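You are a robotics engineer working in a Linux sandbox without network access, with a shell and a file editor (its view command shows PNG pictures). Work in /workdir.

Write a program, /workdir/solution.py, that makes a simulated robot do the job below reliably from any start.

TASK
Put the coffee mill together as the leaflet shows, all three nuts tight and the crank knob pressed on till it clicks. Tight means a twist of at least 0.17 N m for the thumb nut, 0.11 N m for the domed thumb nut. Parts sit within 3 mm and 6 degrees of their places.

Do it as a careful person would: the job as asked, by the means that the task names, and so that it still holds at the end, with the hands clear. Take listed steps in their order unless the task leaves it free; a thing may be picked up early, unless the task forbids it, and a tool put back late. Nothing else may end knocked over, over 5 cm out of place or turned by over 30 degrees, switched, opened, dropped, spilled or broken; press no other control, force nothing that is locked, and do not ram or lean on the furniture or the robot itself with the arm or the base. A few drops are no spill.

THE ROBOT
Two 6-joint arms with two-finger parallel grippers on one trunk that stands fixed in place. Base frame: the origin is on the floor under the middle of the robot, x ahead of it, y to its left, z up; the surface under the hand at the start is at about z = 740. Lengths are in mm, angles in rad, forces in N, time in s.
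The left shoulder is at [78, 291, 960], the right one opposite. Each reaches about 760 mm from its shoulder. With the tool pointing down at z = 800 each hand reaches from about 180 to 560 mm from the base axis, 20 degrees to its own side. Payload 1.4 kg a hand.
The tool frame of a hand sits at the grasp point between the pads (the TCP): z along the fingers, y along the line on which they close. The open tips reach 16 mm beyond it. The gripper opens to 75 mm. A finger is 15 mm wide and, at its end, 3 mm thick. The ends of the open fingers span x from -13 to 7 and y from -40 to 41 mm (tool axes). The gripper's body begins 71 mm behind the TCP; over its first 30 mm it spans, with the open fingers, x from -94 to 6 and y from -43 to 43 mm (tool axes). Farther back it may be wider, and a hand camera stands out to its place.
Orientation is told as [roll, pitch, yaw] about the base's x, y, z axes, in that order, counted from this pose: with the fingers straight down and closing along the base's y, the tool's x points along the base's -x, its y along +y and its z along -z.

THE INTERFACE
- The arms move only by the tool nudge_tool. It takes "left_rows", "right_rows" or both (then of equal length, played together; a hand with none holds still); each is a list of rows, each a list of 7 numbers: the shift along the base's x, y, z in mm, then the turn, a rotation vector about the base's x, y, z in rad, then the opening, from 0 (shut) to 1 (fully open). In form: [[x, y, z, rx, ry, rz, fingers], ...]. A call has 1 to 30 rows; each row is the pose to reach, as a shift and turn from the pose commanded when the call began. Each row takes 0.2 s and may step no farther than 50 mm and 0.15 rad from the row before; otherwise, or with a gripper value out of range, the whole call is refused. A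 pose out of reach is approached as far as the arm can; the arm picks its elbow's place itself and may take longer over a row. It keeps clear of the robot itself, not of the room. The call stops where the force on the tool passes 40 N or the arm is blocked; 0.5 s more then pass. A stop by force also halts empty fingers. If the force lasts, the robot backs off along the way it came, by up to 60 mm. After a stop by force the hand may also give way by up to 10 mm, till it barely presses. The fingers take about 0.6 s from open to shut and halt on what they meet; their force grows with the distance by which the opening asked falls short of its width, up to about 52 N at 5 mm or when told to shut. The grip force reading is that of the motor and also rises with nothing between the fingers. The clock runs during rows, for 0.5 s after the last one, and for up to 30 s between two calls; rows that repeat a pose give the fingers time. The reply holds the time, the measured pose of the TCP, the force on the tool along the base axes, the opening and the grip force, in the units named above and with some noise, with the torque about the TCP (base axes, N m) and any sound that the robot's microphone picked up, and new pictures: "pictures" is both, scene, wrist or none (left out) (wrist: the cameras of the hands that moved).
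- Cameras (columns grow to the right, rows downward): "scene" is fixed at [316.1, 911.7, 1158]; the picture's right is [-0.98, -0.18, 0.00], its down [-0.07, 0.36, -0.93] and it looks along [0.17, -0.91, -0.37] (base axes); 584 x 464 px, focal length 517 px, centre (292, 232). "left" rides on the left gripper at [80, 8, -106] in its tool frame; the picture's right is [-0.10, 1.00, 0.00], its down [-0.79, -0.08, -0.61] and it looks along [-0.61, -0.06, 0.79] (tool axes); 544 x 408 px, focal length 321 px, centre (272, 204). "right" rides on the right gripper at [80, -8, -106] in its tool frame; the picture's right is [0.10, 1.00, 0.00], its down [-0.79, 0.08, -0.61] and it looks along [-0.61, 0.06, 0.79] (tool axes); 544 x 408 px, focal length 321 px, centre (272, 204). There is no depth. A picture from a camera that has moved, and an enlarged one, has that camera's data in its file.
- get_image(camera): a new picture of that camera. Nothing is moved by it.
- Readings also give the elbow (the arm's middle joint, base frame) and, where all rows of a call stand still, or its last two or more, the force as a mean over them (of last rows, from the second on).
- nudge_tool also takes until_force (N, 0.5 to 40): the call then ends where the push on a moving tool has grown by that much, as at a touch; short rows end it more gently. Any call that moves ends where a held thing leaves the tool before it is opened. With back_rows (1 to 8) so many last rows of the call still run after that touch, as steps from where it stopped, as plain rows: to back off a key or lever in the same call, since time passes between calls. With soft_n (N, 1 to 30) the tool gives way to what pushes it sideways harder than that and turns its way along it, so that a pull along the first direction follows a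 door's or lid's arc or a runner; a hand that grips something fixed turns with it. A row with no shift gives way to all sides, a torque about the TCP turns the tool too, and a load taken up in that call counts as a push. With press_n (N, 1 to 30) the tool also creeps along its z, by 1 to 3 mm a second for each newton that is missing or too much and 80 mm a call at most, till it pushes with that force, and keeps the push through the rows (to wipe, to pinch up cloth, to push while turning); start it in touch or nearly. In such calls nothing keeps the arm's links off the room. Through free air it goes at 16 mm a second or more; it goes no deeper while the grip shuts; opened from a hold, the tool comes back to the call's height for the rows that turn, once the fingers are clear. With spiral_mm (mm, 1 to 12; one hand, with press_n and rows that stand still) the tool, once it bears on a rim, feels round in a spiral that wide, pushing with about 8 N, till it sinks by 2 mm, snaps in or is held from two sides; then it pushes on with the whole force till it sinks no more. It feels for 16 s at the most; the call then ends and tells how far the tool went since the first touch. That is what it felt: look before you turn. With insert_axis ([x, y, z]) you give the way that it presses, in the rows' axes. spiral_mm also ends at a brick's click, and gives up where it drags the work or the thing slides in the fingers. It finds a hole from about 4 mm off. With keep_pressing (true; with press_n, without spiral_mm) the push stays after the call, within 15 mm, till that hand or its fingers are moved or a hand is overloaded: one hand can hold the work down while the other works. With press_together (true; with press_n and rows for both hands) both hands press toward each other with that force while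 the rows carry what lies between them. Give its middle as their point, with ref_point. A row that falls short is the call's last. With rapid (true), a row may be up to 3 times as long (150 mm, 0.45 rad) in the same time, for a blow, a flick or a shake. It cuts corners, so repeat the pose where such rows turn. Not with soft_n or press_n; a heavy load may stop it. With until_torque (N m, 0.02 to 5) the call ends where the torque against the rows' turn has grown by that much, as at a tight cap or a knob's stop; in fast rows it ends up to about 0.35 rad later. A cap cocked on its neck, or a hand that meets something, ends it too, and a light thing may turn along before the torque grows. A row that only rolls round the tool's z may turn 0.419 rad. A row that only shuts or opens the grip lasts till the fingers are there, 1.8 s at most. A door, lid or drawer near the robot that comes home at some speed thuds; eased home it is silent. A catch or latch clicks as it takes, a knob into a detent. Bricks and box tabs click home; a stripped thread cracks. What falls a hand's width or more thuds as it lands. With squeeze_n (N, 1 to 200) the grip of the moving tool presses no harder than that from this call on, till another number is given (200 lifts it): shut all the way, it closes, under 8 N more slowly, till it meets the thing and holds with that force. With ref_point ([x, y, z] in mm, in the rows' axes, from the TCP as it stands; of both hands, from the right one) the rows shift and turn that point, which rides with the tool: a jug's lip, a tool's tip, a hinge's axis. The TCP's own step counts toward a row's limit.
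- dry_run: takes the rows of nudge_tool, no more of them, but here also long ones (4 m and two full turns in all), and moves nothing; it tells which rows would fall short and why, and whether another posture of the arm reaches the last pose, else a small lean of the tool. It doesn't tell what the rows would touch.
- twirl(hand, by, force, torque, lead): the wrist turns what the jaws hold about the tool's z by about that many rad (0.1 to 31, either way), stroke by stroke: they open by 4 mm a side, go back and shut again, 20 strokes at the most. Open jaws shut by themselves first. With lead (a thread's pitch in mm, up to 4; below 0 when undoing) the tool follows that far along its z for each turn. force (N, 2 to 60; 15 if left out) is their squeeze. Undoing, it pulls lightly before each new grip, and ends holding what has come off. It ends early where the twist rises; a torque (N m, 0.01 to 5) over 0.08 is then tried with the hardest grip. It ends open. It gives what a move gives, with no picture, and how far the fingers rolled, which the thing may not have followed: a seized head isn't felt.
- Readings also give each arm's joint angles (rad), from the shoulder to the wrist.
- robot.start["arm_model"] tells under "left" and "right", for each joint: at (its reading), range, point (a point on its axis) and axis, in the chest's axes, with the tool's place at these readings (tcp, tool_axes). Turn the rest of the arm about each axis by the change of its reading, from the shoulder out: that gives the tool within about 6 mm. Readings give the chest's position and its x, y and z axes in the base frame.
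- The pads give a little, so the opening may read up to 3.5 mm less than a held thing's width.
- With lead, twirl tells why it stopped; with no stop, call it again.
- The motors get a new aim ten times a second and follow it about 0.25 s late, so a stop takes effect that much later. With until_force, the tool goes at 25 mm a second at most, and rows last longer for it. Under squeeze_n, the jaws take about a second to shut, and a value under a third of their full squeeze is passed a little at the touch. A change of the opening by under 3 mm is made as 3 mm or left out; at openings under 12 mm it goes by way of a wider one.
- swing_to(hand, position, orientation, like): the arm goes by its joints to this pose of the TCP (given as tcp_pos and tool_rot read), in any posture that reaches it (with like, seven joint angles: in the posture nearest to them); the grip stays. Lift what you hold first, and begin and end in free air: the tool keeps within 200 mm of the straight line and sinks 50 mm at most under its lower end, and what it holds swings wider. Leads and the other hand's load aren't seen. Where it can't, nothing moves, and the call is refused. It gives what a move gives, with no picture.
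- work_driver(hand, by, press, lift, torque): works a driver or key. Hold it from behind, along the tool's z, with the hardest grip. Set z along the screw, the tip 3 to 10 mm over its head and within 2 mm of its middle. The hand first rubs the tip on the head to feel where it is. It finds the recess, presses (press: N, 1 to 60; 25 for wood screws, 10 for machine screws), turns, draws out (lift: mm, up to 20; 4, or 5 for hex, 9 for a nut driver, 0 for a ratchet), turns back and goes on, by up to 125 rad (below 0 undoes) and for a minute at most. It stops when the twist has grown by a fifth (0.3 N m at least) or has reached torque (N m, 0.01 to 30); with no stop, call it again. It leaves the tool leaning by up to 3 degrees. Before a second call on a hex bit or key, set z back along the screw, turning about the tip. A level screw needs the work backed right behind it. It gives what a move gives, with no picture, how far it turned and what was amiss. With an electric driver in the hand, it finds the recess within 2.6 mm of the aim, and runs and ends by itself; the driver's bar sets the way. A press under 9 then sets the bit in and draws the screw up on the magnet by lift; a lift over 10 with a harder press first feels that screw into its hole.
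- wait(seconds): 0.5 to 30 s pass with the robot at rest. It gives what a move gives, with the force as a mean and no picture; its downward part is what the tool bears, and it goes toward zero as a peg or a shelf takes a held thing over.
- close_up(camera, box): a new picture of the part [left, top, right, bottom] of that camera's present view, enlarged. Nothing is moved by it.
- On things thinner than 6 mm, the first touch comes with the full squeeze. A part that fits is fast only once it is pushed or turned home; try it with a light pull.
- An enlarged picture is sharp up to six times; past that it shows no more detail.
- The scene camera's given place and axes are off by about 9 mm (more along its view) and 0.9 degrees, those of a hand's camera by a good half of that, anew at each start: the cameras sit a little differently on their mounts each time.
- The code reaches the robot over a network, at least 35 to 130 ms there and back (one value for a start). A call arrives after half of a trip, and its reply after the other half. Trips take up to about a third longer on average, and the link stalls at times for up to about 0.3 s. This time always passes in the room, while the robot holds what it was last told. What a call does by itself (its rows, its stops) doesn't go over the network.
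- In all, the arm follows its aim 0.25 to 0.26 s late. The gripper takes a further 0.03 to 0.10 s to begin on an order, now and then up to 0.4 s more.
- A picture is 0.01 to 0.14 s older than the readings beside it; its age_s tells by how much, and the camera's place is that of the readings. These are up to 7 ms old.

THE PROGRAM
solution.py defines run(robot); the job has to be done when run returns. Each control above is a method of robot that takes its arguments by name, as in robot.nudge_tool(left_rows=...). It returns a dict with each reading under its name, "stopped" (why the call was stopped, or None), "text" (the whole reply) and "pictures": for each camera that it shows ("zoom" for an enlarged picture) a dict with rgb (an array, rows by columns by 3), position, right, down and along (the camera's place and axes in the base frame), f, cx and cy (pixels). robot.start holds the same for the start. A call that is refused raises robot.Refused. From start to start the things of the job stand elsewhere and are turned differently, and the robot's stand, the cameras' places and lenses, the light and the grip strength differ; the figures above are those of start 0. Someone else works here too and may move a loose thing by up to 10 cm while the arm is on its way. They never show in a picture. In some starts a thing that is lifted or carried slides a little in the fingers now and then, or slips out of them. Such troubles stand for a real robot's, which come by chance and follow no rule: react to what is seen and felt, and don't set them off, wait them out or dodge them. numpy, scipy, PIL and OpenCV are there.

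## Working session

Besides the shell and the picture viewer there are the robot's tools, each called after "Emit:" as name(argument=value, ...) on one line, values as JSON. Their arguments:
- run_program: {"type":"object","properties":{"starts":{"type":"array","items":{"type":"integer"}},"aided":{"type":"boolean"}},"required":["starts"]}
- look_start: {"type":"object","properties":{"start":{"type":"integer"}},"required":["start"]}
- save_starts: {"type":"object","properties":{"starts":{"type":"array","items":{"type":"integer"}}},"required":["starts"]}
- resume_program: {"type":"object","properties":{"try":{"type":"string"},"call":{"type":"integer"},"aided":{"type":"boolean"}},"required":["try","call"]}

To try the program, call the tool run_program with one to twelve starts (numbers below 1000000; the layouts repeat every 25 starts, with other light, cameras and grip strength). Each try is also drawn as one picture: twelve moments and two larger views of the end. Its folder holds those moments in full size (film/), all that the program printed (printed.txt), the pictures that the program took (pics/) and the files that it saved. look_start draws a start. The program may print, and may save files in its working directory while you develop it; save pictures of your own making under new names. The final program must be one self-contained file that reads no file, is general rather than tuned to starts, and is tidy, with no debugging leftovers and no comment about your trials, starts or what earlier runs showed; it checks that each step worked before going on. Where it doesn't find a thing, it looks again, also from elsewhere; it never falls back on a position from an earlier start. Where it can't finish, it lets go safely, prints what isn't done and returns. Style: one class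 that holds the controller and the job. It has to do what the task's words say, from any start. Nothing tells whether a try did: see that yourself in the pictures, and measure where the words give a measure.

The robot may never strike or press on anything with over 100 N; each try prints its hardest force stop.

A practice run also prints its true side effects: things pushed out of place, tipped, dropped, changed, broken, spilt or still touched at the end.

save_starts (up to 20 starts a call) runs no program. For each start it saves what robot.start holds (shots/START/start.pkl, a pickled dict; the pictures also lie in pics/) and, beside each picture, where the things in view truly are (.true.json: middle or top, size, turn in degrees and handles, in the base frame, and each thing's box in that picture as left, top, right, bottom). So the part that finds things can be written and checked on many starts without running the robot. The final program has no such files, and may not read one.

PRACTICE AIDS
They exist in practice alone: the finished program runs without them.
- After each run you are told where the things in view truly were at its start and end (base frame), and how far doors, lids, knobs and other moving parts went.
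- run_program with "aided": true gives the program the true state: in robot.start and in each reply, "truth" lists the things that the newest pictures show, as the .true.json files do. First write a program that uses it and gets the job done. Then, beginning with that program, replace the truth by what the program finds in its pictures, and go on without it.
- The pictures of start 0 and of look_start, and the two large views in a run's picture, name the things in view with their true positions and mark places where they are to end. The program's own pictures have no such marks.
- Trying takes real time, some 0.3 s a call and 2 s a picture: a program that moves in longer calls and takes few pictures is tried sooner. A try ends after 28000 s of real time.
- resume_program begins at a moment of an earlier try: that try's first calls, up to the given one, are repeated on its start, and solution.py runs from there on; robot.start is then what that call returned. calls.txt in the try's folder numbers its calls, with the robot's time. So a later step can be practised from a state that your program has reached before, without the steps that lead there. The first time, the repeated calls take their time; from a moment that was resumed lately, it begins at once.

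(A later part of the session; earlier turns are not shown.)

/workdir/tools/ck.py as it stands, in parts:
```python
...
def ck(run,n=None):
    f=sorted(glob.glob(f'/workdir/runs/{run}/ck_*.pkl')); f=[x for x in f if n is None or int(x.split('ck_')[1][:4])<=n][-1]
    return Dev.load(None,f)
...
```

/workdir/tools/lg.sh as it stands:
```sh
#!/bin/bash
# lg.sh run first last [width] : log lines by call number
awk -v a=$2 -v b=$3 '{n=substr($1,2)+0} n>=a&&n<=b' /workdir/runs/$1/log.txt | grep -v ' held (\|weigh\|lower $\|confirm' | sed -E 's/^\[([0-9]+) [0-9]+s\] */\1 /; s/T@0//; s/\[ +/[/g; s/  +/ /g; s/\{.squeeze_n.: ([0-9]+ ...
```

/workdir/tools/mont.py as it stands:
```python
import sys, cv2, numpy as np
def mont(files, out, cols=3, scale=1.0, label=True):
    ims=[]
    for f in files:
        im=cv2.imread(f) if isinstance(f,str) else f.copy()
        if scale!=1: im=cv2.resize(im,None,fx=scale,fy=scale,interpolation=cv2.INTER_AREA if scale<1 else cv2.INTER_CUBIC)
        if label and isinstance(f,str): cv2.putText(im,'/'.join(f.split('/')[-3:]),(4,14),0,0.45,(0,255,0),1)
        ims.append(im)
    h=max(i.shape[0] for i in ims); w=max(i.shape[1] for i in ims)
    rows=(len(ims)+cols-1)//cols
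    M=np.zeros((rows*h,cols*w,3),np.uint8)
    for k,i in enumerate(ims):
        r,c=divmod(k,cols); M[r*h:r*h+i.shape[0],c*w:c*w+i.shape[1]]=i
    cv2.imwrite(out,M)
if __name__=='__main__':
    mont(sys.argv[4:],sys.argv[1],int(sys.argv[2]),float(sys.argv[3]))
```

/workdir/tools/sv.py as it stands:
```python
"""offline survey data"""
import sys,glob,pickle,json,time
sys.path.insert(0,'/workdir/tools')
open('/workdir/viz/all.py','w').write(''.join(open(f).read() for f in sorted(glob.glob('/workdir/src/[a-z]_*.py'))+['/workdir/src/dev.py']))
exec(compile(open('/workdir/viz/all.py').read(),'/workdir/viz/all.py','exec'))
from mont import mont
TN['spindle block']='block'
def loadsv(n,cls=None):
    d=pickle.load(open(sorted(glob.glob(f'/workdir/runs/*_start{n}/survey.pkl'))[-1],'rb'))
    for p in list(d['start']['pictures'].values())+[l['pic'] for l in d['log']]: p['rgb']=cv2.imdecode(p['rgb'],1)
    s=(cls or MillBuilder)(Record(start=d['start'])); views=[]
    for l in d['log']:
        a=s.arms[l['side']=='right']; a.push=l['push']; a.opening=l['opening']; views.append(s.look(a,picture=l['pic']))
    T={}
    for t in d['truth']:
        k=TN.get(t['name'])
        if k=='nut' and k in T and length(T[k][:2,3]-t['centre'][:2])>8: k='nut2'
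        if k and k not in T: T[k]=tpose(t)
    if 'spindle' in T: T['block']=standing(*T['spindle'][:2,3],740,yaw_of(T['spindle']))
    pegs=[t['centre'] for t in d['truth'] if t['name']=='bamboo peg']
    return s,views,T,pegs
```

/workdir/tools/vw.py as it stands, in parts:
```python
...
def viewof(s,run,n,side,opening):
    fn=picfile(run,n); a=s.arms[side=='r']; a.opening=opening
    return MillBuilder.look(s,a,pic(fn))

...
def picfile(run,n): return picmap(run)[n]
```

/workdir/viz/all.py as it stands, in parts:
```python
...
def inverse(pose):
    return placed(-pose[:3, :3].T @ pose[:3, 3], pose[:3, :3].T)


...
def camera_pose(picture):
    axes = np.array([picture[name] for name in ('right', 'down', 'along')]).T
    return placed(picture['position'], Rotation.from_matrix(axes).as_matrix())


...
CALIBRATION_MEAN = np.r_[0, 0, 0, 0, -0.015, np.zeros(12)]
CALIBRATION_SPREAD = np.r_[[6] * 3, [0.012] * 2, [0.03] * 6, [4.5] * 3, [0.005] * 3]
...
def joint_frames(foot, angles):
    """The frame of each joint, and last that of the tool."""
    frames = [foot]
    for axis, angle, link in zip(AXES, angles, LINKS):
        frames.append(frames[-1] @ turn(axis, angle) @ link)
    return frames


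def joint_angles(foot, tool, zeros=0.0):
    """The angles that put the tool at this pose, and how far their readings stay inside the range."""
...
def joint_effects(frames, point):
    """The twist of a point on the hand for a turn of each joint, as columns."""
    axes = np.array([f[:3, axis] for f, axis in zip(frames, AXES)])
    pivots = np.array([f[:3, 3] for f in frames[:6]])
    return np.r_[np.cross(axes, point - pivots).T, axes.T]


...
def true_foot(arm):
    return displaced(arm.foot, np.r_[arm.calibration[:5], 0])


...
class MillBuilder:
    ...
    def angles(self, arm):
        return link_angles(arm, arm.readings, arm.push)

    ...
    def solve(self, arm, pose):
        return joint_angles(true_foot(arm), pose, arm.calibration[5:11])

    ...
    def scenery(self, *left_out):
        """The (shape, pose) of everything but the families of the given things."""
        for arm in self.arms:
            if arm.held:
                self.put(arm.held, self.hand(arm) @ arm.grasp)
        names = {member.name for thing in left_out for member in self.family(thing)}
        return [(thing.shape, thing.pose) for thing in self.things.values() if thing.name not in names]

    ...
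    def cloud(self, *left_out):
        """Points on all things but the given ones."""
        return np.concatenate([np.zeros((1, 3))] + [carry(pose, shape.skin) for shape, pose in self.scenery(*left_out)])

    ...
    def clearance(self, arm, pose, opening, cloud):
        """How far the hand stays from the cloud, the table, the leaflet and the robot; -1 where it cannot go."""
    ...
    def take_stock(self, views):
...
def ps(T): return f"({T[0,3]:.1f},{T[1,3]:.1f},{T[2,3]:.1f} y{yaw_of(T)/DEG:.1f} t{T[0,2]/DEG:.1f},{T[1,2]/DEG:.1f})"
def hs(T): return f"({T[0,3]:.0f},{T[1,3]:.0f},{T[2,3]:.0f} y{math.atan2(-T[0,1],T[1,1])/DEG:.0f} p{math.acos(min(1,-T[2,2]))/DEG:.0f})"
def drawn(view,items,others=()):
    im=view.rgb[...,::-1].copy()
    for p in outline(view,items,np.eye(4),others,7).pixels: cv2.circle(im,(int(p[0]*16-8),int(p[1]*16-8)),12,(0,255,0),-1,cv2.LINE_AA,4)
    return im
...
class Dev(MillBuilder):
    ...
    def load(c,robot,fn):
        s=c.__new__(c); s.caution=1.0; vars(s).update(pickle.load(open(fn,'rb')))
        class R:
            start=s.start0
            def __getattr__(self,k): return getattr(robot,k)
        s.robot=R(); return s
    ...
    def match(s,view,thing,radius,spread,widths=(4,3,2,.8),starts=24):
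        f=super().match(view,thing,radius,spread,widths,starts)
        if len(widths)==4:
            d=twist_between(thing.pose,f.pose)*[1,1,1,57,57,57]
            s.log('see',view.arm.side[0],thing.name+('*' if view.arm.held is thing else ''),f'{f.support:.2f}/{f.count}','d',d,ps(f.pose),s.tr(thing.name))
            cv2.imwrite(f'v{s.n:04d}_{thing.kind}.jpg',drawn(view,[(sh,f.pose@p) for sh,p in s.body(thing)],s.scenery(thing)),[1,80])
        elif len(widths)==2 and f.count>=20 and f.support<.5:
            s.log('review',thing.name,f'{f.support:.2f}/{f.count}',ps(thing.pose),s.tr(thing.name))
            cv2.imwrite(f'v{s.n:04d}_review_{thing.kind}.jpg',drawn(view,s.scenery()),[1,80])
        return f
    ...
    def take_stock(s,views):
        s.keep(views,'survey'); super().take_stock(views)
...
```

```bash
cd /workdir; cat > tools/w1.py <<'E'
from sv import *
n=int(sys.argv[1])
s,views,T,pegs=loadsv(n)
L=MillBuilder.landmark
def lm(s,kind,views):
    g=L(s,kind,views)
    for v,m,f in g: print(kind,views.index(v),v.arm.side,ps(f.pose),f'{f.support:.2f}/{f.count}','true',ps(T[kind]))
    return g
MillBuilder.landmark=lm
C=MillBuilder.calibrate
def cal(s,views,sg):
    C(s,views,sg)
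    print('cal',len(sg),[(views.index(v),getattr(t,'name',t.kind)) for v,t,f in sg][:60])
    for a in s.arms: print('  ',a.side,(a.calibration-CALIBRATION_MEAN)/CALIBRATION_SPREAD)
MillBuilder.calibrate=cal
F=MillBuilder.find
def fd(s,t,views):
    r=F(s,t,views); print('find',t.name,[round(x[0],2) for x in r],ps(t.pose),t.lost); return r
MillBuilder.find=fd
s.take_stock(views)
import os
for i,v in enumerate(views): cv2.imwrite(f'/workdir/viz/s{i:02d}.jpg',drawn(v,s.scenery()))
os.system('python /workdir/tools/mont.py /workdir/viz/m.png 4 0.8 '+' '.join(f'/workdir/viz/s{i:02d}.jpg' for i in range(len(views))))
E
cd tools; time python w1.py 128 2>&1 | cut -c1-420
```

```text
cal 0 []
   left [ 0.   0.   0.   0.   0.   0.   0.   0.   0.   0.   0.  -1.2 -0.2  1.4 -0.3 -0.4 -0.6]
   right [ 0.   0.   0.   0.   0.   0.   0.   0.   0.   0.   0.   0.3  0.5  0.5 -1.2 -0.4 -0.2]
lid 0 left (399.7,340.6,740.4 y-0.0 t-1.9,0.6) 0.97/106 true (388.0,354.0,740.0 y-91.0 t0.0,0.0)
lid 2 left (403.6,358.3,748.8 y-0.0 t-2.1,-0.7) 0.95/117 true (388.0,354.0,740.0 y-91.0 t0.0,0.0)
lid 3 left (400.2,366.5,757.0 y0.0 t-2.4,-1.5) 0.88/123 true (388.0,354.0,740.0 y-91.0 t0.0,0.0)
lid 4 left (397.4,341.0,742.8 y0.0 t-1.1,1.3) 0.88/89 true (388.0,354.0,740.0 y-91.0 t0.0,0.0)
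lid 6 left (375.2,326.6,726.3 y0.0 t0.9,2.4) 0.74/96 true (388.0,354.0,740.0 y-91.0 t0.0,0.0)
hopper 4 left (524.2,358.7,749.1 y3.3 t-2.8,1.4) 0.79/254 true (514.0,369.0,740.0 y2.0 t0.0,0.0)
hopper 6 left (487.0,336.8,736.7 y2.8 t0.9,1.2) 0.75/193 true (514.0,369.0,740.0 y2.0 t0.0,0.0)
ring 11 right (629.7,24.4,755.0 y0.0 t-1.5,-2.1) 0.85/86 true (610.0,7.0,740.0 y34.0 t0.0,0.0)
wheel 0 left (333.7,83.7,743.9 y-0.0 t-0.2,0.3) 0.84/51 true (319.0,101.0,740.0 y164.0 t0.0,0.0)
wheel 3 left (337.7,103.8,739.4 y0.0 t-0.5,-0.6) 0.93/43 true (319.0,101.0,740.0 y164.0 t0.0,0.0)
wheel 5 left (324.0,81.6,740.3 y-0.0 t-0.1,0.4) 0.88/58 true (319.0,101.0,740.0 y164.0 t0.0,0.0)
wheel 6 left (310.3,73.4,741.2 y0.0 t1.2,0.8) 0.93/56 true (319.0,101.0,740.0 y164.0 t0.0,0.0)
wheel 10 right (326.5,128.1,753.2 y-0.0 t-0.1,-0.8) 0.92/51 true (319.0,101.0,740.0 y164.0 t0.0,0.0)
drawer 0 left (350.1,181.8,743.0 y-101.6 t-2.7,2.4) 0.91/261 true (338.0,198.0,740.0 y-102.0 t0.0,0.0)
drawer 6 left (326.6,170.2,736.3 y-101.4 t0.1,3.4) 0.87/201 true (338.0,198.0,740.0 y-102.0 t0.0,0.0)
cal 15 [(0, 'lid'), (2, 'lid'), (3, 'lid'), (4, 'lid'), (6, 'lid'), (4, 'lid'), (6, 'lid'), (11, 'ring'), (0, 'wheel'), (3, 'wheel'), (5, 'wheel'), (6, 'wheel'), (10, 'wheel'), (0, 'drawer'), (6, 'drawer')]
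   left [ 0.1  0.2  0.3 -0.5  0.1  1.3  0.2  0.7  0.9  0.9 -0.1 -1.2 -0.2  1.5 -0.4 -1.1 -0.6]
   right [-0.1 -0.2 -0.  -0.1  0.   0.   0.2  0.5  0.5 -0.3  0.   0.3  0.5  0.5 -1.2 -0.4 -0.2]
find lid [np.float64(1.78)] (374.0,370.0,740.0 y0.0 t0.0,0.0) False
find hopper [np.float64(1.61), np.float64(1.48), np.float64(1.61), np.float64(1.47)] (500.0,392.0,740.0 y-176.1 t0.0,0.0) False
find case [np.float64(0.96), np.float64(1.07), np.float64(0.98), np.float64(0.9)] (526.0,212.0,740.0 y120.0 t0.0,0.0) False
find drawer [np.float64(1.39), np.float64(1.21)] (331.9,212.0,740.0 y-98.3 t0.0,0.0) False
find ring [np.float64(0.71), np.float64(0.67), np.float64(0.67)] (312.0,120.0,740.0 y0.0 t0.0,0.0) True
find wheel [np.float64(1.51)] (318.0,114.0,740.0 y0.0 t0.0,0.0) False
cal 26 [(0, 'lid'), (0, 'hopper'), (0, 'case'), (0, 'drawer'), (2, 'lid'), (2, 'hopper'), (2, 'case'), (2, 'drawer'), (3, 'lid'), (3, 'hopper'), (3, 'case'), (3, 'drawer'), (4, 'lid'), (4, 'hopper'), (4, 'case'), (4, 'drawer'), (5, 'case'), (5, 'drawer'), (5, 'wheel'), (6, 'lid'), (6, 'hopper'), (6, 'case'), (6, 'drawer'), (6, 'wheel'), (7, 'wheel'), (10, 'wheel')]
   left [ 0.1 -0.   0.4 -0.1  0.6  0.2  0.3  0.5  1.1  1.  -0.1 -1.2 -0.2  1.5 -0.4 -1.4 -0.7]
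   right [-0.1  0.   0.3  0.3 -0.1  0.3  0.   0.8  1.1 -1.   1.   0.3  0.5  0.5 -1.3 -0.3 -0.2]
find rack [np.float64(0.59), np.float64(0.57), np.float64(0.18), np.float64(0.17)] (460.0,-178.0,740.0 y0.0 t0.0,0.0) True
find block [np.float64(1.1), np.float64(1.0)] (509.7,-32.6,740.0 y-114.0 t0.0,0.0) False
find knob [np.float64(1.31), np.float64(0.93)] (292.0,2.0,740.0 y0.0 t0.0,0.0) False
find first nut [np.float64(1.5)] (289.9,-136.0,740.0 y0.0 t0.0,0.0) False
find second nut [np.float64(0.64), np.float64(0.59)] (299.9,-328.0,740.0 y0.0 t0.0,0.0) True
find bush [np.float64(1.22)] (250.0,402.0,740.0 y0.0 t0.0,0.0) False
find crank [np.float64(1.13), np.float64(1.25), np.float64(0.89), np.float64(0.91)] (297.0,365.2,740.0 y-94.2 t0.0,0.0) False
find dome [np.float64(1.31)] (392.0,20.0,740.0 y0.0 t0.0,0.0) False
cal 67 [(0, 'lid'), (0, 'hopper'), (0, 'case'), (0, 'drawer'), (0, 'wheel'), (0, 'block'), (0, 'crank'), (0, 'dome'), (1, 'block'), (1, 'first nut'), (2, 'lid'), (2, 'hopper'), (2, 'case'), (2, 'drawer'), (2, 'bush'), (2, 'crank'), (3, 'lid'), (3, 'hopper'), (3, 'case'), (3, 'drawer'), (3, 'block'), (3, 'knob'), (3, 'crank'), (3, 'dome'), (4, 'lid'), (4, 'hopper'), (4, 'case'), (4, 'drawer'), (4, 'bush'), (4, 'crank'
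   left [-0.1  0.1  0.4 -0.2  0.6 -0.3  0.3  0.5  1.1  1.  -0.1 -1.2 -0.2  1.5 -0.4 -1.2 -0.7]
   right [ 0.1 -0.1  1.1 -0.2  0.1  0.4  0.8  0.5  1.  -0.9  1.4  0.4  0.4  0.5 -1.7 -1.  -0.5]
real	1m7.109s
user	1m7.796s
sys	0m1.665s
```

View /workdir/viz/m.png

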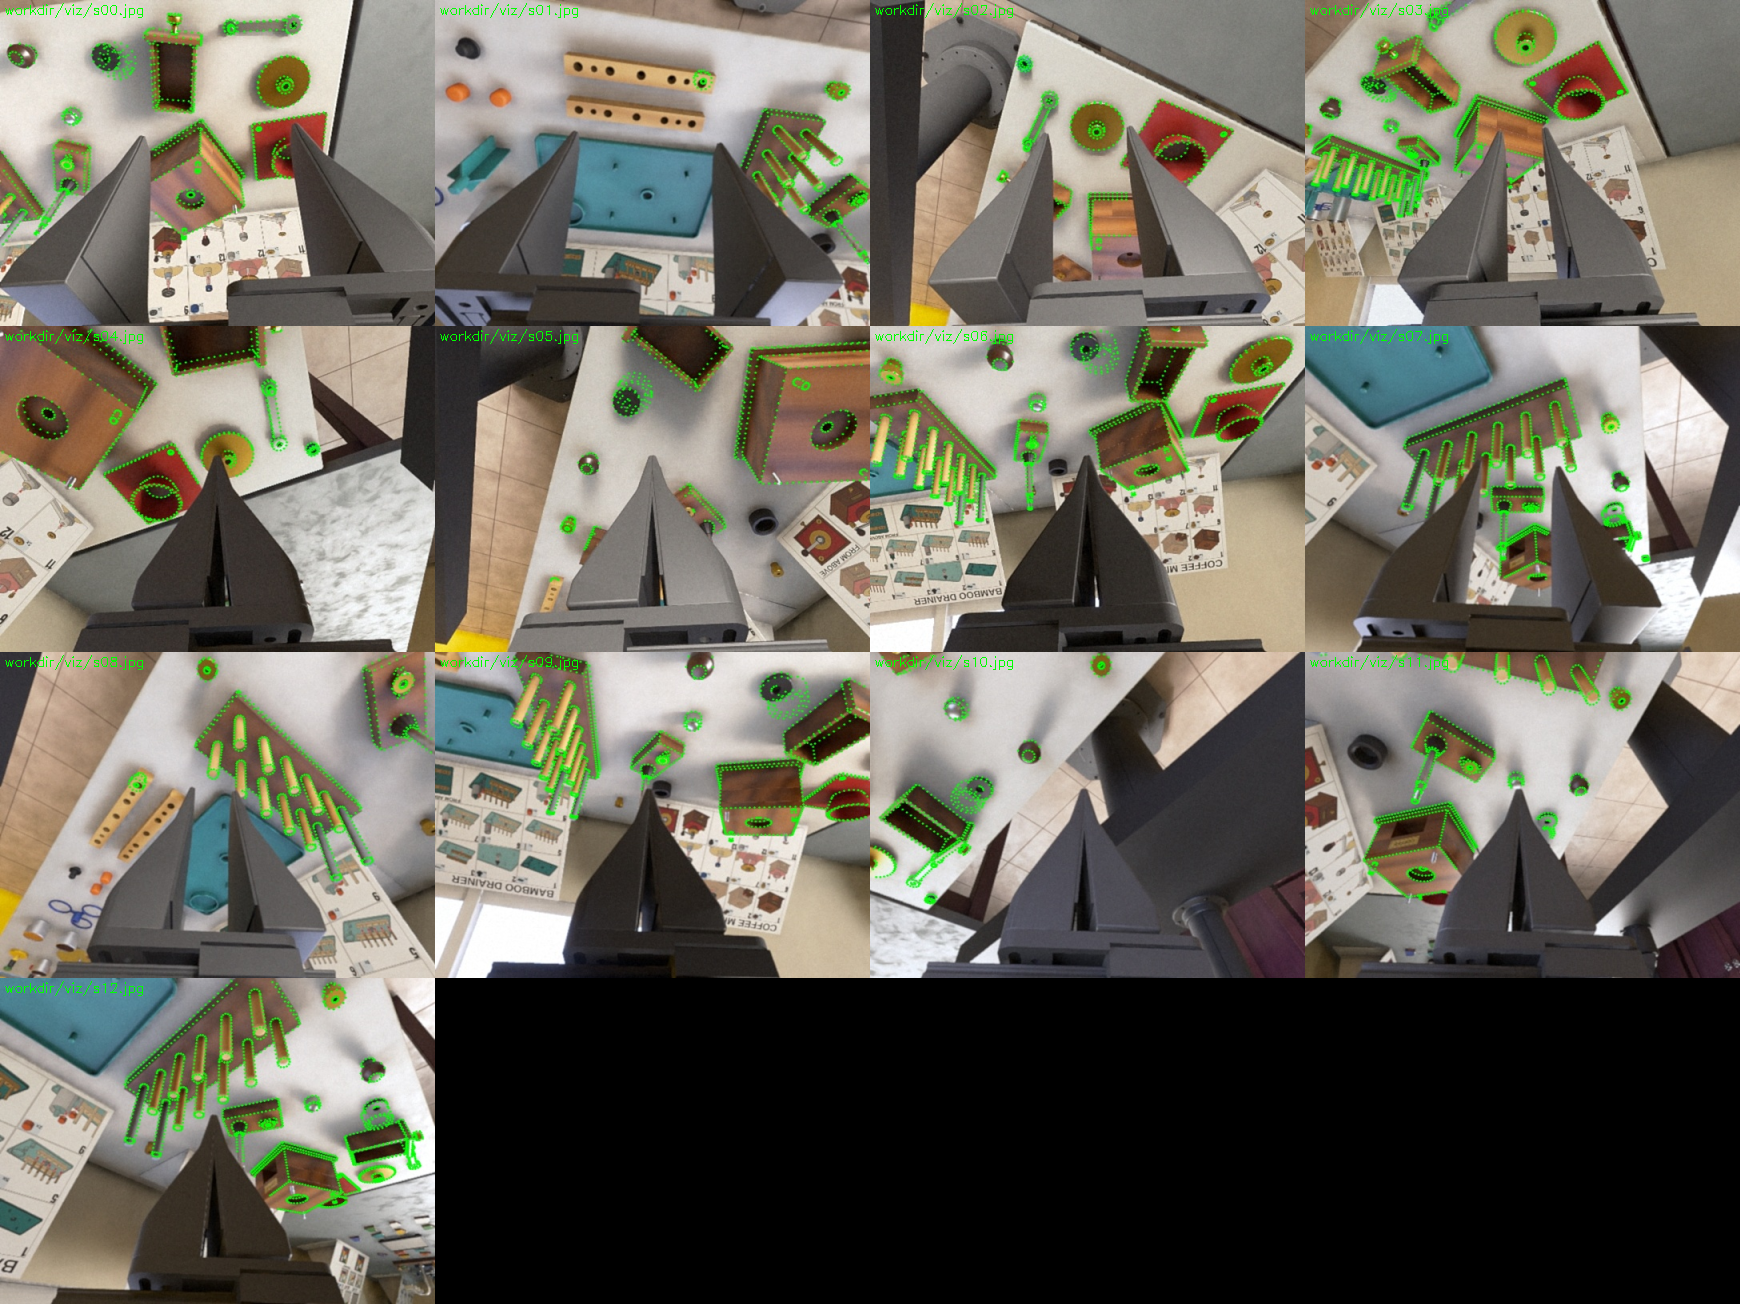

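```bash
cd /workdir; grep -n -m1 -B22 'REFUSED' runs/049_start128/log.txt | cut -c1-230; grep -A6 -m1 'REFUSED' runs/049_start128/log.txt | cut -c1-200
```

```text
311-[434 829s]   held (615.6,130.3,786.5 y-120.4 t0.6,0.8)
312-[436 836s]   let_go (631,176,864 y-30 p40)
313-[440 840s]   see l case 0.31/416 d [-9.6 -5.1 -0.  -0.6  0.3 -0.5] (612.5,132.8,740.0 y-120.5 t0.3,0.6) T@0(608,127,740 y151 t0)
314-[440 840s] SETBACK drawer the case is not where it was < finish_drawer put_drawer_in dock_case stand_case set_down locate
315-[440 840s] search ['case']
316-[453 873s]  find case 135/133/132  (600.0,128.0,740.0 y149.9 t0.0,0.0) T@0(608,127,740 y151 t0)
317-[453 873s] put_drawer_in 
318-[453 873s]  choose_site -> (380.0,158.0,740.0 y-118.0 t0.0,0.0)
319-[453 873s]  choose_dock -> (600.0,148.0,740.0 y-120.0 t0.0,0.0)
320-[453 873s]  pick left case (617,168,837 y-30 p53)
321-[456 890s]   see l case 0.84/402 d [-5.  -1.7  2.1 -0.2 -0.4  1.1] (595.0,126.3,742.1 y151.1 t-0.4,0.2) T@0(608,127,740 y151 t0)
322-[458 894s]   arrive 7 [-2.6 -3.8 -2.9]
323-[459 895s]   arrive 2 [-0.5  0.2  1.4]
324-[460 898s]   grip l {'squeeze_n': 8} 43.5 (612,169,836 y-29 p53)
325-[461 899s]   grip l {'squeeze_n': 200} 42.6 (612,168,837 y-29 p53)
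326-[463 902s]   weigh case 7.0 miss [  2.1  -3.2  -2.  -33.8   1.5 -14.6] perN [-0.  -6.8 -4.9 -4.  -4.7  7.2]
327-[464 902s]   see l case* 0.92/365 d [ 0.8  2.1 -0.6  0.3 -0.7  0.3] (583.2,126.5,781.9 y151.5 t1.9,-0.5) T@0(596,124,770 y151 t3)
328-[464 902s]   held (583.2,126.5,781.9 y151.5 t1.9,-0.5)
329-[464 902s]  set_down (600.0,148.0,740.0 y-120.0 t0.0,0.0)
330-[466 908s]   see l case* 0.94/363 d [-0.9 -1.5 -0.2  0.1  0.3  0.2] (603.5,147.5,792.6 y-119.3 t-0.3,-1.1) T@0(615,146,787 y-120 t1)
331-[466 908s]   held (603.5,147.5,792.6 y-119.3 t-0.3,-1.1)
332-[468 912s]   let_go (562,170,854 y60 p55)
333:[468 912s]    REFUSED nudge_tool was refused: row 1 steps farther than a row can; nothing moved
[468 912s]    REFUSED nudge_tool was refused: row 1 steps farther than a row can; nothing moved
[468 912s] SETBACK drawer nudge_tool was refused: row 1 steps farther than a row can; nothing moved < finish_drawer put_drawer_in dock_case stand_case set_down let_go bear send call call
[468 912s] REFUSED nudge_tool was refused: row 1 steps farther than a row can; nothing moved
[468 912s] REFUSED nudge_tool was refused: row 1 steps farther than a row can; nothing moved
[468 912s] REFUSED nudge_tool was refused: row 1 steps farther than a row can; nothing moved
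[468 912s] REFUSED nudge_tool was refused: row 1 steps farther than a row can; nothing moved
[468 912s] tidy_up 
```

```bash
cd /workdir; tools/lg.sh 049_start125 363 440 210 | head -60
```

```text
363 see l first nut 0.98/389 (376.5,49.1,836.6 y-110.3 t-0.1,-0.3) (388,52,834 y21 t0)(690,-98,740 y-8 t0)
363 rise -> -1.0
363 ===== second nut cpu 176
363 relay second nut
363 SETBACK second nut neither hand can take the second nut to a free spot < finish_part fit fetch relay
363 pick right second nut (676,-104,770 y-0 p41)
367 see r second nut 0.96/325 (686.6,-105.6,743.9 y0.0 t0.6,-0.2) (388,52,834 y21 t0)(690,-98,740 y-8 t0)
368 !! nudge_tool stopped in row 5 (right hand): the force on the tool passed its limit at 40 N (the readings are from after the stop); the commanded pose is now the measured one ['stopped in row 5 (right hand)
368 SETBACK second nut stopped in row 5 (right hand): the force on the tool passed its limit at 40 N (the readings are from after the stop); the commanded pose is now the measured one < finish_part fit fetch pi
370 !! nudge_tool stopped in row 6 (right hand): the force on the tool passed its limit at 40 N (the readings are from after the stop); the commanded pose is now the measured one ['stopped in row 6 (right hand)
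370 pick right second nut (684,-110,773 y60 p53)
371 !! nudge_tool stopped in row 8 (right hand): the force on the tool passed its limit at 40 N (the readings are from after the stop); the commanded pose is now the measured one ['stopped in row 8 (right hand)
371 SETBACK second nut stopped in row 8 (right hand): the force on the tool passed its limit at 40 N (the readings are from after the stop); the commanded pose is now the measured one < finish_part fit fetch pi
371 relay second nut
371 pick right second nut (684,-110,773 y60 p53)
372 !! nudge_tool stopped in row 9 (right hand): the force on the tool passed its limit at 40 N (the readings are from after the stop); the commanded pose is now the measured one ['stopped in row 9 (right hand)
372 SETBACK second nut stopped in row 9 (right hand): the force on the tool passed its limit at 40 N (the readings are from after the stop); the commanded pose is now the measured one < finish_part fit fetch re
372 pick right second nut (684,-110,773 y60 p53)
373 !! nudge_tool stopped in row 5 (right hand): the force on the tool passed its limit at 40 N (the readings are from after the stop); the commanded pose is now the measured one ['stopped in row 5 (right hand)
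373 SETBACK second nut stopped in row 5 (right hand): the force on the tool passed its limit at 40 N (the readings are from after the stop); the commanded pose is now the measured one < finish_part fit fetch pi
373 relay second nut
373 pick right second nut (684,-110,773 y60 p53)
376 see r second nut 0.93/299 (685.1,-105.1,741.8 y-0.0 t-0.1,-0.1) (388,52,834 y21 t0)(690,-100,740 y-8 t0)
378 arrive 9 [-2.6 5.5 -5.7]
379 arrive 2 [-4. 0.2 -5.8]
380 arrive 2 [0.9 1.6 6. ]
381 arrive 6 [-3.3 -7.4 -33.7]
382 arrive 9 [-5.6 4.5 -4.1]
383 arrive 2 [-7.9 -0.9 -4.9]
384 arrive 2 [-0.8 0.4 13.4]
385 arrive 8 [6.6 -6.9 -15.9]
386 arrive 4 [-0.7 5.2 -6. ]
387 arrive 2 [2.9 0.9 1.2]
388 grip r 8 21.3 (679,-111,763 y60 p52)
389 grip r 200 20.7 (679,-111,763 y60 p53)
391 !! nudge_tool stopped in row 7 (right hand): the held thing left the tool; the commanded pose is now the measured one ['stopped in row 7 (right hand): the held thing left the tool; the commanded pose is now
391 SETBACK second nut stopped in row 7 (right hand): the held thing left the tool; the commanded pose is now the measured one < finish_part fit fetch relay pick withdraw withdraw go drive send
392 grip r 200 0.0 (686,-105,818 y61 p54)
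392 search ['second nut']
404 find second nut 109/48 (681.9,-102.0,740.0 y0.0 t0.0,0.0) (388,52,834 y21 t0)(688,-97,740 y-12 t0)
404 relay second nut
404 SETBACK second nut neither hand can take the second nut to a free spot < finish_part fit fetch relay
404 relay second nut
404 pick right second nut (677,-102,770 y-0 p41)
407 see r second nut 0.11/346 (684.5,-90.0,740.4 y-0.0 t0.0,-0.0) (388,52,834 y21 t0)(688,-97,740 y-12 t0)
407 SETBACK second nut the second nut is not where it was < finish_part fit fetch relay pick locate
407 search ['second nut']
408 !! nudge_tool stopped in row 3 (right hand): the force on the tool passed its limit at 40 N (the readings are from after the stop); the commanded pose is now the measured one ['stopped in row 3 (right hand)
418 find second nut 58/55 LOST (301.9,-310.0,740.0 y0.0 t0.0,0.0) (388,52,834 y21 t0)(688,-97,740 y-12 t0)
432 find second nut 78/69 LOST (301.9,-308.0,740.0 y0.0 t0.0,0.0) (388,52,834 y21 t0)(688,-97,740 y-12 t0)
432 pick right second nut (302,-305,770 y-90 p25)
436 see r second nut 0.24/323 (296.7,-323.4,740.7 y0.0 t0.1,-0.1) (388,52,834 y21 t0)(688,-97,740 y-12 t0)
436 SETBACK second nut the second nut is not where it was < finish_part fit fetch pick locate
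436 search ['second nut']
```

```bash
cd /workdir; sed -n 366,378p runs/049_start125/calls.txt | cut -c1-300; grep -m3 'passed its limit' runs/049_start125/log.txt | cut -c1-600; ls runs/049_start125/pics | wc -l; ls runs/049_start125/pics | sed -n '100,125p' | tr '\n' ' '; grep 'nut' runs/048_start100/log.txt | cut -c1-150 | head -20; cat tools/vw.py tools/ck.py
```

```text
366 746.0 s get_image
367 746.2 s close_up
368 748.4 s nudge_tool
369 749.3 s nudge_tool
370 751.0 s nudge_tool
371 753.2 s nudge_tool
372 773.8 s nudge_tool
373 775.7 s nudge_tool
374 798.2 s nudge_tool
375 798.3 s get_image
376 798.4 s close_up
377 800.5 s nudge_tool
378 802.9 s nudge_tool
[368 748s]  !! nudge_tool stopped in row 5 (right hand): the force on the tool passed its limit at 40 N (the readings are from after the stop); the commanded pose is now the measured one ['stopped in row 5 (right hand): the force on the tool passed its limit at 40 N (the readings are from after the stop); the commanded pose is now the measured one']
[368 748s] SETBACK second nut stopped in row 5 (right hand): the force on the tool passed its limit at 40 N (the readings are from after the stop); the commanded pose is now the measured one < finish_part fit fetch pick go drive send
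[370 751s] !! nudge_tool stopped in row 6 (right hand): the force on the tool passed its limit at 40 N (the readings are from after the stop); the commanded pose is now the measured one ['stopped in row 6 (right hand): the force on the tool passed its limit at 40 N (the readings are from after the stop); the commanded pose is now the measured one']
298
162_zoom.png 164_zoom.json 164_zoom.png 171_zoom.json 171_zoom.png 173_left.json 173_left.png 174_zoom.json 174_zoom.png 182_zoom.json 182_zoom.png 184_zoom.json 184_zoom.png 191_zoom.json 191_zoom.png 194_zoom.json 194_zoom.png 195_zoom.json 195_zoom.png 196_zoom.json 196_zoom.png 199_left.json 199_left.png 200_zoom.json 200_zoom.png 207_zoom.json [24 60s] find first nut 181  (365.9,-10.0,740.0 y0.0 t0.0,0.0) T@0(378,-7,740 y32 t0)(690,-98,740 y-8 t0)
[24 60s] find second nut 101/73/67  (677.9,-104.0,740.0 y0.0 t0.0,0.0) T@0(378,-7,740 y32 t0)(690,-98,740 y-8 t0)
[24 60s] ===== second nut cpu 58
[24 60s] relay second nut
[24 60s] SETBACK second nut neither hand can take the second nut to a free spot < relay
[24 60s] relay second nut
[24 60s] SETBACK second nut neither hand can take the second nut to a free spot < relay
[24 60s] relay second nut
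[24 60s] SETBACK second nut neither hand can take the second nut to a free spot < relay
[24 60s] relay second nut
[24 60s] SETBACK second nut neither hand can take the second nut to a free spot < relay
[24 60s] relay second nut
[24 60s] SETBACK second nut neither hand can take the second nut to a free spot < relay
[24 60s] relay second nut
[24 60s] SETBACK second nut neither hand can take the second nut to a free spot < relay
[24 60s] relay second nut
[24 60s] SETBACK second nut neither hand can take the second nut to a free spot < relay
[24 60s] relay second nut
[24 60s] SETBACK second nut neither hand can take the second nut to a free spot < relay
[24 60s] relay second nut
from ck import *
def logged(run):
    """(call, side, name, held, support, pose, truth) of each sighting"""
    out=[]
    for l in open(f'/workdir/runs/{run}/log.txt'):
        m=re.match(r'\[(\d+) \d+s\] *see (\w) ([a-z ]+?)(\*?) ([\d.]+)/\d+ d \[.*?\] \(([-\d.]+),([-\d.]+),([-\d.]+) y([-\d.]+) t([-\d.]+),([-\d.]+)\) T@(\d+)(.*)',l)
        if m:
            x,y,z,yaw,a,b=map(float,m.groups()[5:11]); T=[tuple(map(float,t)) for t in re.findall(r'\(([-\d]+),([-\d]+),([-\d]+) y([-\d]+) t(\d+)\)',m[13])]
            out.append(Record(n=int(m[1]),side=m[2],name=m[3],held=bool(m[4]),support=float(m[5]),pose=displaced(standing(x,y,z,yaw*DEG),np.array([0,0,0,-b*DEG,a*DEG,0])),truth=min(T,key=lambda t:math.hypot(t[0]-x,t[1]-y)) if T and m[12]=='0' else None))
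    return out
def viewof(s,run,n,side,opening):
    fn=picfile(run,n); a=s.arms[side=='r']; a.opening=opening
    return MillBuilder.look(s,a,pic(fn))

@functools.lru_cache(None)
def picmap(run):
    F=sorted([f for f in glob.glob(f'/workdir/runs/{run}/pics/*.png') if '/000_' not in f],key=lambda f:int(f.split('/')[-1].split('_')[0]))
    C=[int(l.split()[0]) for l in open(f'/workdir/runs/{run}/calls.txt') if 'close_up' in l or 'get_image' in l]
    assert len(F)==len(C),(len(F),len(C)); return dict(zip(C,F))
def picfile(run,n): return picmap(run)[n]
from sv import *
from PIL import Image
def ck(run,n=None):
    f=sorted(glob.glob(f'/workdir/runs/{run}/ck_*.pkl')); f=[x for x in f if n is None or int(x.split('ck_')[1][:4])<=n][-1]
    return Dev.load(None,f)
def pic(fn):
    p=json.load(open(fn.replace('.png','.json'))); p['rgb']=np.array(Image.open(fn).convert('RGB')); return p
```

```bash
cd /workdir; cat > tools/w2.py <<'E'
from vw import *
run='049_start125'; s=ck(run,363); a=s.arms[1]
for t in s.things.values(): print(t.name,ps(t.pose))
fs=[]
for n in (366,375,406):
    v=viewof(s,run,n,'r',38); 
    fr=joint_frames(true_foot(a),s.angles(a))
    print(n,hs(v.tool),a.readings*57.3,'room',s.solve(a,v.tool)[1],'clear',MillBuilder.clearance(s,a,v.tool,38,s.cloud()))
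    print([f[:3,3].round() for f in fr])
    J=joint_effects(fr,fr[-1][:3,3]); F=np.linalg.inv(J.T); print('N per Nm',(np.linalg.norm(F[:3],axis=0)*1000))
    cv2.imwrite(f'/workdir/viz/s{n}.jpg',drawn(v,s.scenery())); fs.append(f'/workdir/viz/s{n}.jpg')
fs+=sorted(glob.glob(f'/workdir/runs/{run}/film/*'))[6:9]
os.system('python /workdir/tools/mont.py /workdir/viz/m.png 3 1 '+' '.join(fs))
E
cd tools; python w2.py 2>&1 | cut -c1-260
```

```text
lid (354.0,294.0,740.0 y0.0 t0.0,0.0)
hopper (344.6,115.1,833.8 y-110.3 t-0.6,-0.4)
case (345.5,115.8,743.9 y-110.3 t-0.6,-0.4)
drawer (315.1,126.9,752.6 y-110.3 t-0.6,-0.4)
ring (344.7,115.2,821.8 y-110.3 t-0.6,-0.4)
wheel (429.5,238.6,742.4 y75.0 t-0.2,-0.3)
rack (460.0,-182.0,740.0 y0.0 t0.0,0.0)
block (561.0,-75.4,740.0 y-82.7 t0.0,0.0)
spindle (344.9,115.4,803.8 y-110.3 t-0.6,-0.4)
washer (509.4,-82.0,773.0 y-82.7 t0.0,0.0)
knob (289.3,-74.4,740.0 y0.0 t0.0,0.0)
first nut (375.6,47.6,837.6 y-110.3 t-0.6,-0.4)
second nut (680.2,-104.4,740.0 y0.0 t0.0,0.0)
bush (421.4,371.6,742.8 y135.0 t-0.1,-0.3)
crank (337.5,368.7,740.0 y84.8 t0.0,0.0)
dome (358.1,-70.5,740.0 y0.0 t0.0,0.0)
366 (672,-91,817 y1 p41) [ 21.9  74.9 -61.6 -56.6 -14.2 -15. ] room 0.07662130677182062 clear 24.0
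[array([  60., -305.,  970.]), array([  79., -298.,  970.]), array([ 317., -203., 1034.]), array([ 551., -110., 1028.]), array([595., -93., 971.]), array([595., -93., 971.]), array([672., -91., 817.])]
N per Nm [ 1.7 14.3 28.9 14.9  1.1  1.4]
375 (690,-109,830 y60 p57) [  9.9  75.3 -58.5 -65.1  38.8  33.9] room 0.09718840848143202 clear 24.0
[array([  60., -305.,  970.]), array([  80., -302.,  970.]), array([ 333., -258., 1032.]), array([ 581., -216., 1011.]), array([ 632., -208.,  959.]), array([ 632., -208.,  959.]), array([ 690., -109.,  830.])]
N per Nm [ 1.7 11.9 24.1 12.6  1.2  1.6]
406 (673,-94,802 y1 p40) [ 21.6  79.1 -67.  -54.1 -14.3 -15.3] room 0.04958439538834341 clear 15.159010346022342
[array([  60., -305.,  970.]), array([  79., -298.,  970.]), array([ 321., -203., 1015.]), array([ 556., -111., 1015.]), array([599., -95., 957.]), array([599., -95., 957.]), array([673., -94., 802.])]
N per Nm [ 1.7 21.8 44.5 22.9  1.1  1.4]
```

View /workdir/viz/m.png

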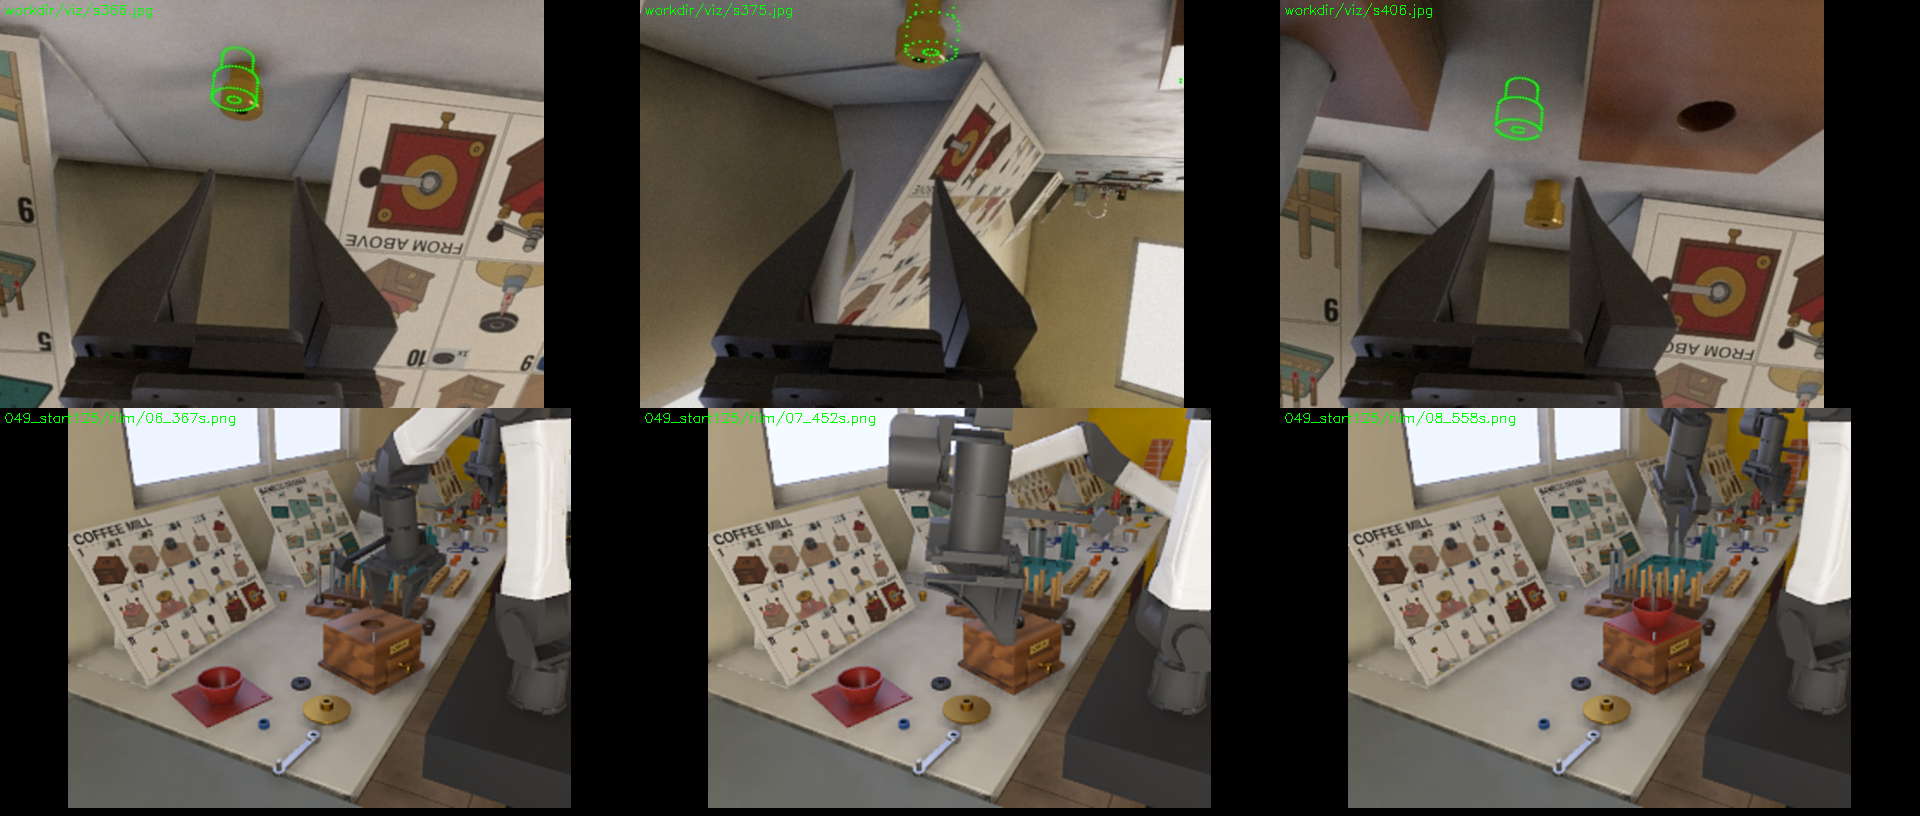

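```bash
cd /workdir; cat > tools/w3.py <<'E'
from vw import *
run='049_start125'; s=ck(run,363); a=s.arms[1]
for n in (366,375,406,407):
    f=picfile(run,n); j=json.load(open(f.replace('.png','.json'))); print(n,f,j)
    T=camera_pose(j)@inverse(a.mount); print(hs(T), joint_angles(a.foot,T), hs(joint_frames(a.foot,joint_angles(a.foot,T)[0])[-1]))
E
cd tools; python w3.py 2>&1 | cut -c1-460; grep -n '^\[40[4-9] ' ../runs/049_start125/log.txt | cut -c1-400; sed -n 403,410p ../runs/049_start125/calls.txt
```

```text
366 /workdir/runs/049_start125/pics/407_right.png {'position': [552.5, -92.7, 847.1], 'right': [-0.0941, 0.9935, -0.0641], 'down': [0.1184, 0.0751, 0.9901], 'along': [0.9885, 0.0855, -0.1247], 'f': 321.1, 'cx': 272.0, 'cy': 204.0, 'age_s': 0.05}
(683,-82,828 y1 p45) (array([ 0.4,  1.3, -1.1, -1. , -0.2, -0.3]), 0.07207781228473209) (683,-82,828 y1 p45)
375 /workdir/runs/049_start125/pics/417_right.png {'position': [642.4, -218.9, 828.6], 'right': [-0.8766, 0.4562, -0.1534], 'down': [-0.1846, -0.0243, 0.9825], 'along': [0.4444, 0.8896, 0.1055], 'f': 321.1, 'cx': 272.0, 'cy': 204.0, 'age_s': 0.038}
(702,-101,840 y60 p59) (array([ 0.2,  1.3, -1. , -1.1,  0.7,  0.6]), 0.0917159448987519) (702,-101,840 y60 p59)
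406 /workdir/runs/049_start125/pics/450_right.png {'position': [553.6, -94.3, 834.1], 'right': [-0.086, 0.994, -0.0678], 'down': [0.1388, 0.0793, 0.9871], 'along': [0.9866, 0.0755, -0.1448], 'f': 321.1, 'cx': 272.0, 'cy': 204.0, 'age_s': 0.029}
(684,-85,813 y1 p44) (array([ 0.4,  1.4, -1.2, -0.9, -0.2, -0.3]), 0.04667702875860527) (684,-85,813 y1 p44)
407 /workdir/runs/049_start125/pics/451_zoom.png {'position': [552.4, -94.8, 832.2], 'right': [-0.0865, 0.9938, -0.0694], 'down': [0.145, 0.0815, 0.9861], 'along': [0.9856, 0.0752, -0.1512], 'f': 1230.3, 'cx': 341.0, 'cy': 552.6, 'age_s': 0.032}
(682,-85,810 y1 p44) (array([ 0.4,  1.4, -1.2, -0.9, -0.2, -0.3]), 0.049487855161653445) (682,-85,810 y1 p44)
319:[404 851s]  find second nut 109/48  (681.9,-102.0,740.0 y0.0 t0.0,0.0) T@0(388,52,834 y21 t0)(688,-97,740 y-12 t0)
320:[404 851s] relay second nut
321:[404 851s] SETBACK second nut neither hand can take the second nut to a free spot < finish_part fit fetch relay
322:[404 851s] relay second nut
323:[404 851s]  pick right second nut (677,-102,770 y-0 p41)
324:[407 878s]   see r second nut 0.11/346 d [ 2.5 12.   0.4  0.   0.  -0. ] (684.5,-90.0,740.4 y-0.0 t0.0,-0.0) T@0(388,52,834 y21 t0)(688,-97,740 y-12 t0)
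325:[407 878s] SETBACK second nut the second nut is not where it was < finish_part fit fetch relay pick locate
326:[407 878s] search ['second nut']
327:[408 880s]  !! nudge_tool stopped in row 3 (right hand): the force on the tool passed its limit at 40 N (the readings are from after the stop); the commanded pose is now the measured one ['stopped in row 3 (right hand): the force on the tool passed its limit at 40 N (the readings are from after the stop); the commanded pose is now the measured one']
403 850.7 s nudge_tool
404 850.7 s get_image
405 878.2 s nudge_tool
406 878.2 s get_image
407 878.4 s close_up
408 879.7 s nudge_tool
409 884.3 s nudge_tool
410 884.4 s get_image
```

```bash
cd /workdir/runs/049_start125; python ../../tools/mont.py ../../viz/m.png 3 1 pics/407_right.png pics/450_right.png pics/451_zoom.png v0407_nut.jpg pics/455_right.png $(ls film/* | tail -1); ls pics | grep '^45'; ls film; grep 'block\|rack' log.txt | cut -c1-160 | tail
```

```text
450_right.json
450_right.png
451_zoom.json
451_zoom.png
454_right.json
454_right.png
456_right.json
456_right.png
458_right.json
458_right.png
00_0s.png
01_33s.png
02_103s.png
03_134s.png
04_194s.png
05_252s.png
06_367s.png
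07_452s.png
08_558s.png
09_695s.png
10_974s.png
11_1121s.png
[24 60s] find rack 101/99  (460.0,-182.0,740.0 y0.0 t0.0,0.0) T@24
[24 60s] find block 140/117  (561.8,-77.0,740.0 y-83.3 t0.0,0.0) T@24[ WARN:0@0.047] global loadsave.cpp:275 findDecoder imread_('pics/455_right.png'): can't open/read file: check file path/integrity
Traceback (most recent call last):
  File "/workdir/runs/049_start125/../../tools/mont.py", line 16, in <module>
    mont(sys.argv[4:],sys.argv[1],int(sys.argv[2]),float(sys.argv[3]))
    ~~~~^^^^^^^^^^^^^^^^^^^^^^^^^^^^^^^^^^^^^^^^^^^^^^^^^^^^^^^^^^^^^^
  File "/workdir/runs/049_start125/../../tools/mont.py", line 9, in mont
    h=max(i.shape[0] for i in ims); w=max(i.shape[1] for i in ims)
  File "/workdir/runs/049_start125/../../tools/mont.py", line 9, in <genexpr>
    h=max(i.shape[0] for i in ims); w=max(i.shape[1] for i in ims)
          ^^^^^^^
AttributeError: 'NoneType' object has no attribute 'shape'
```

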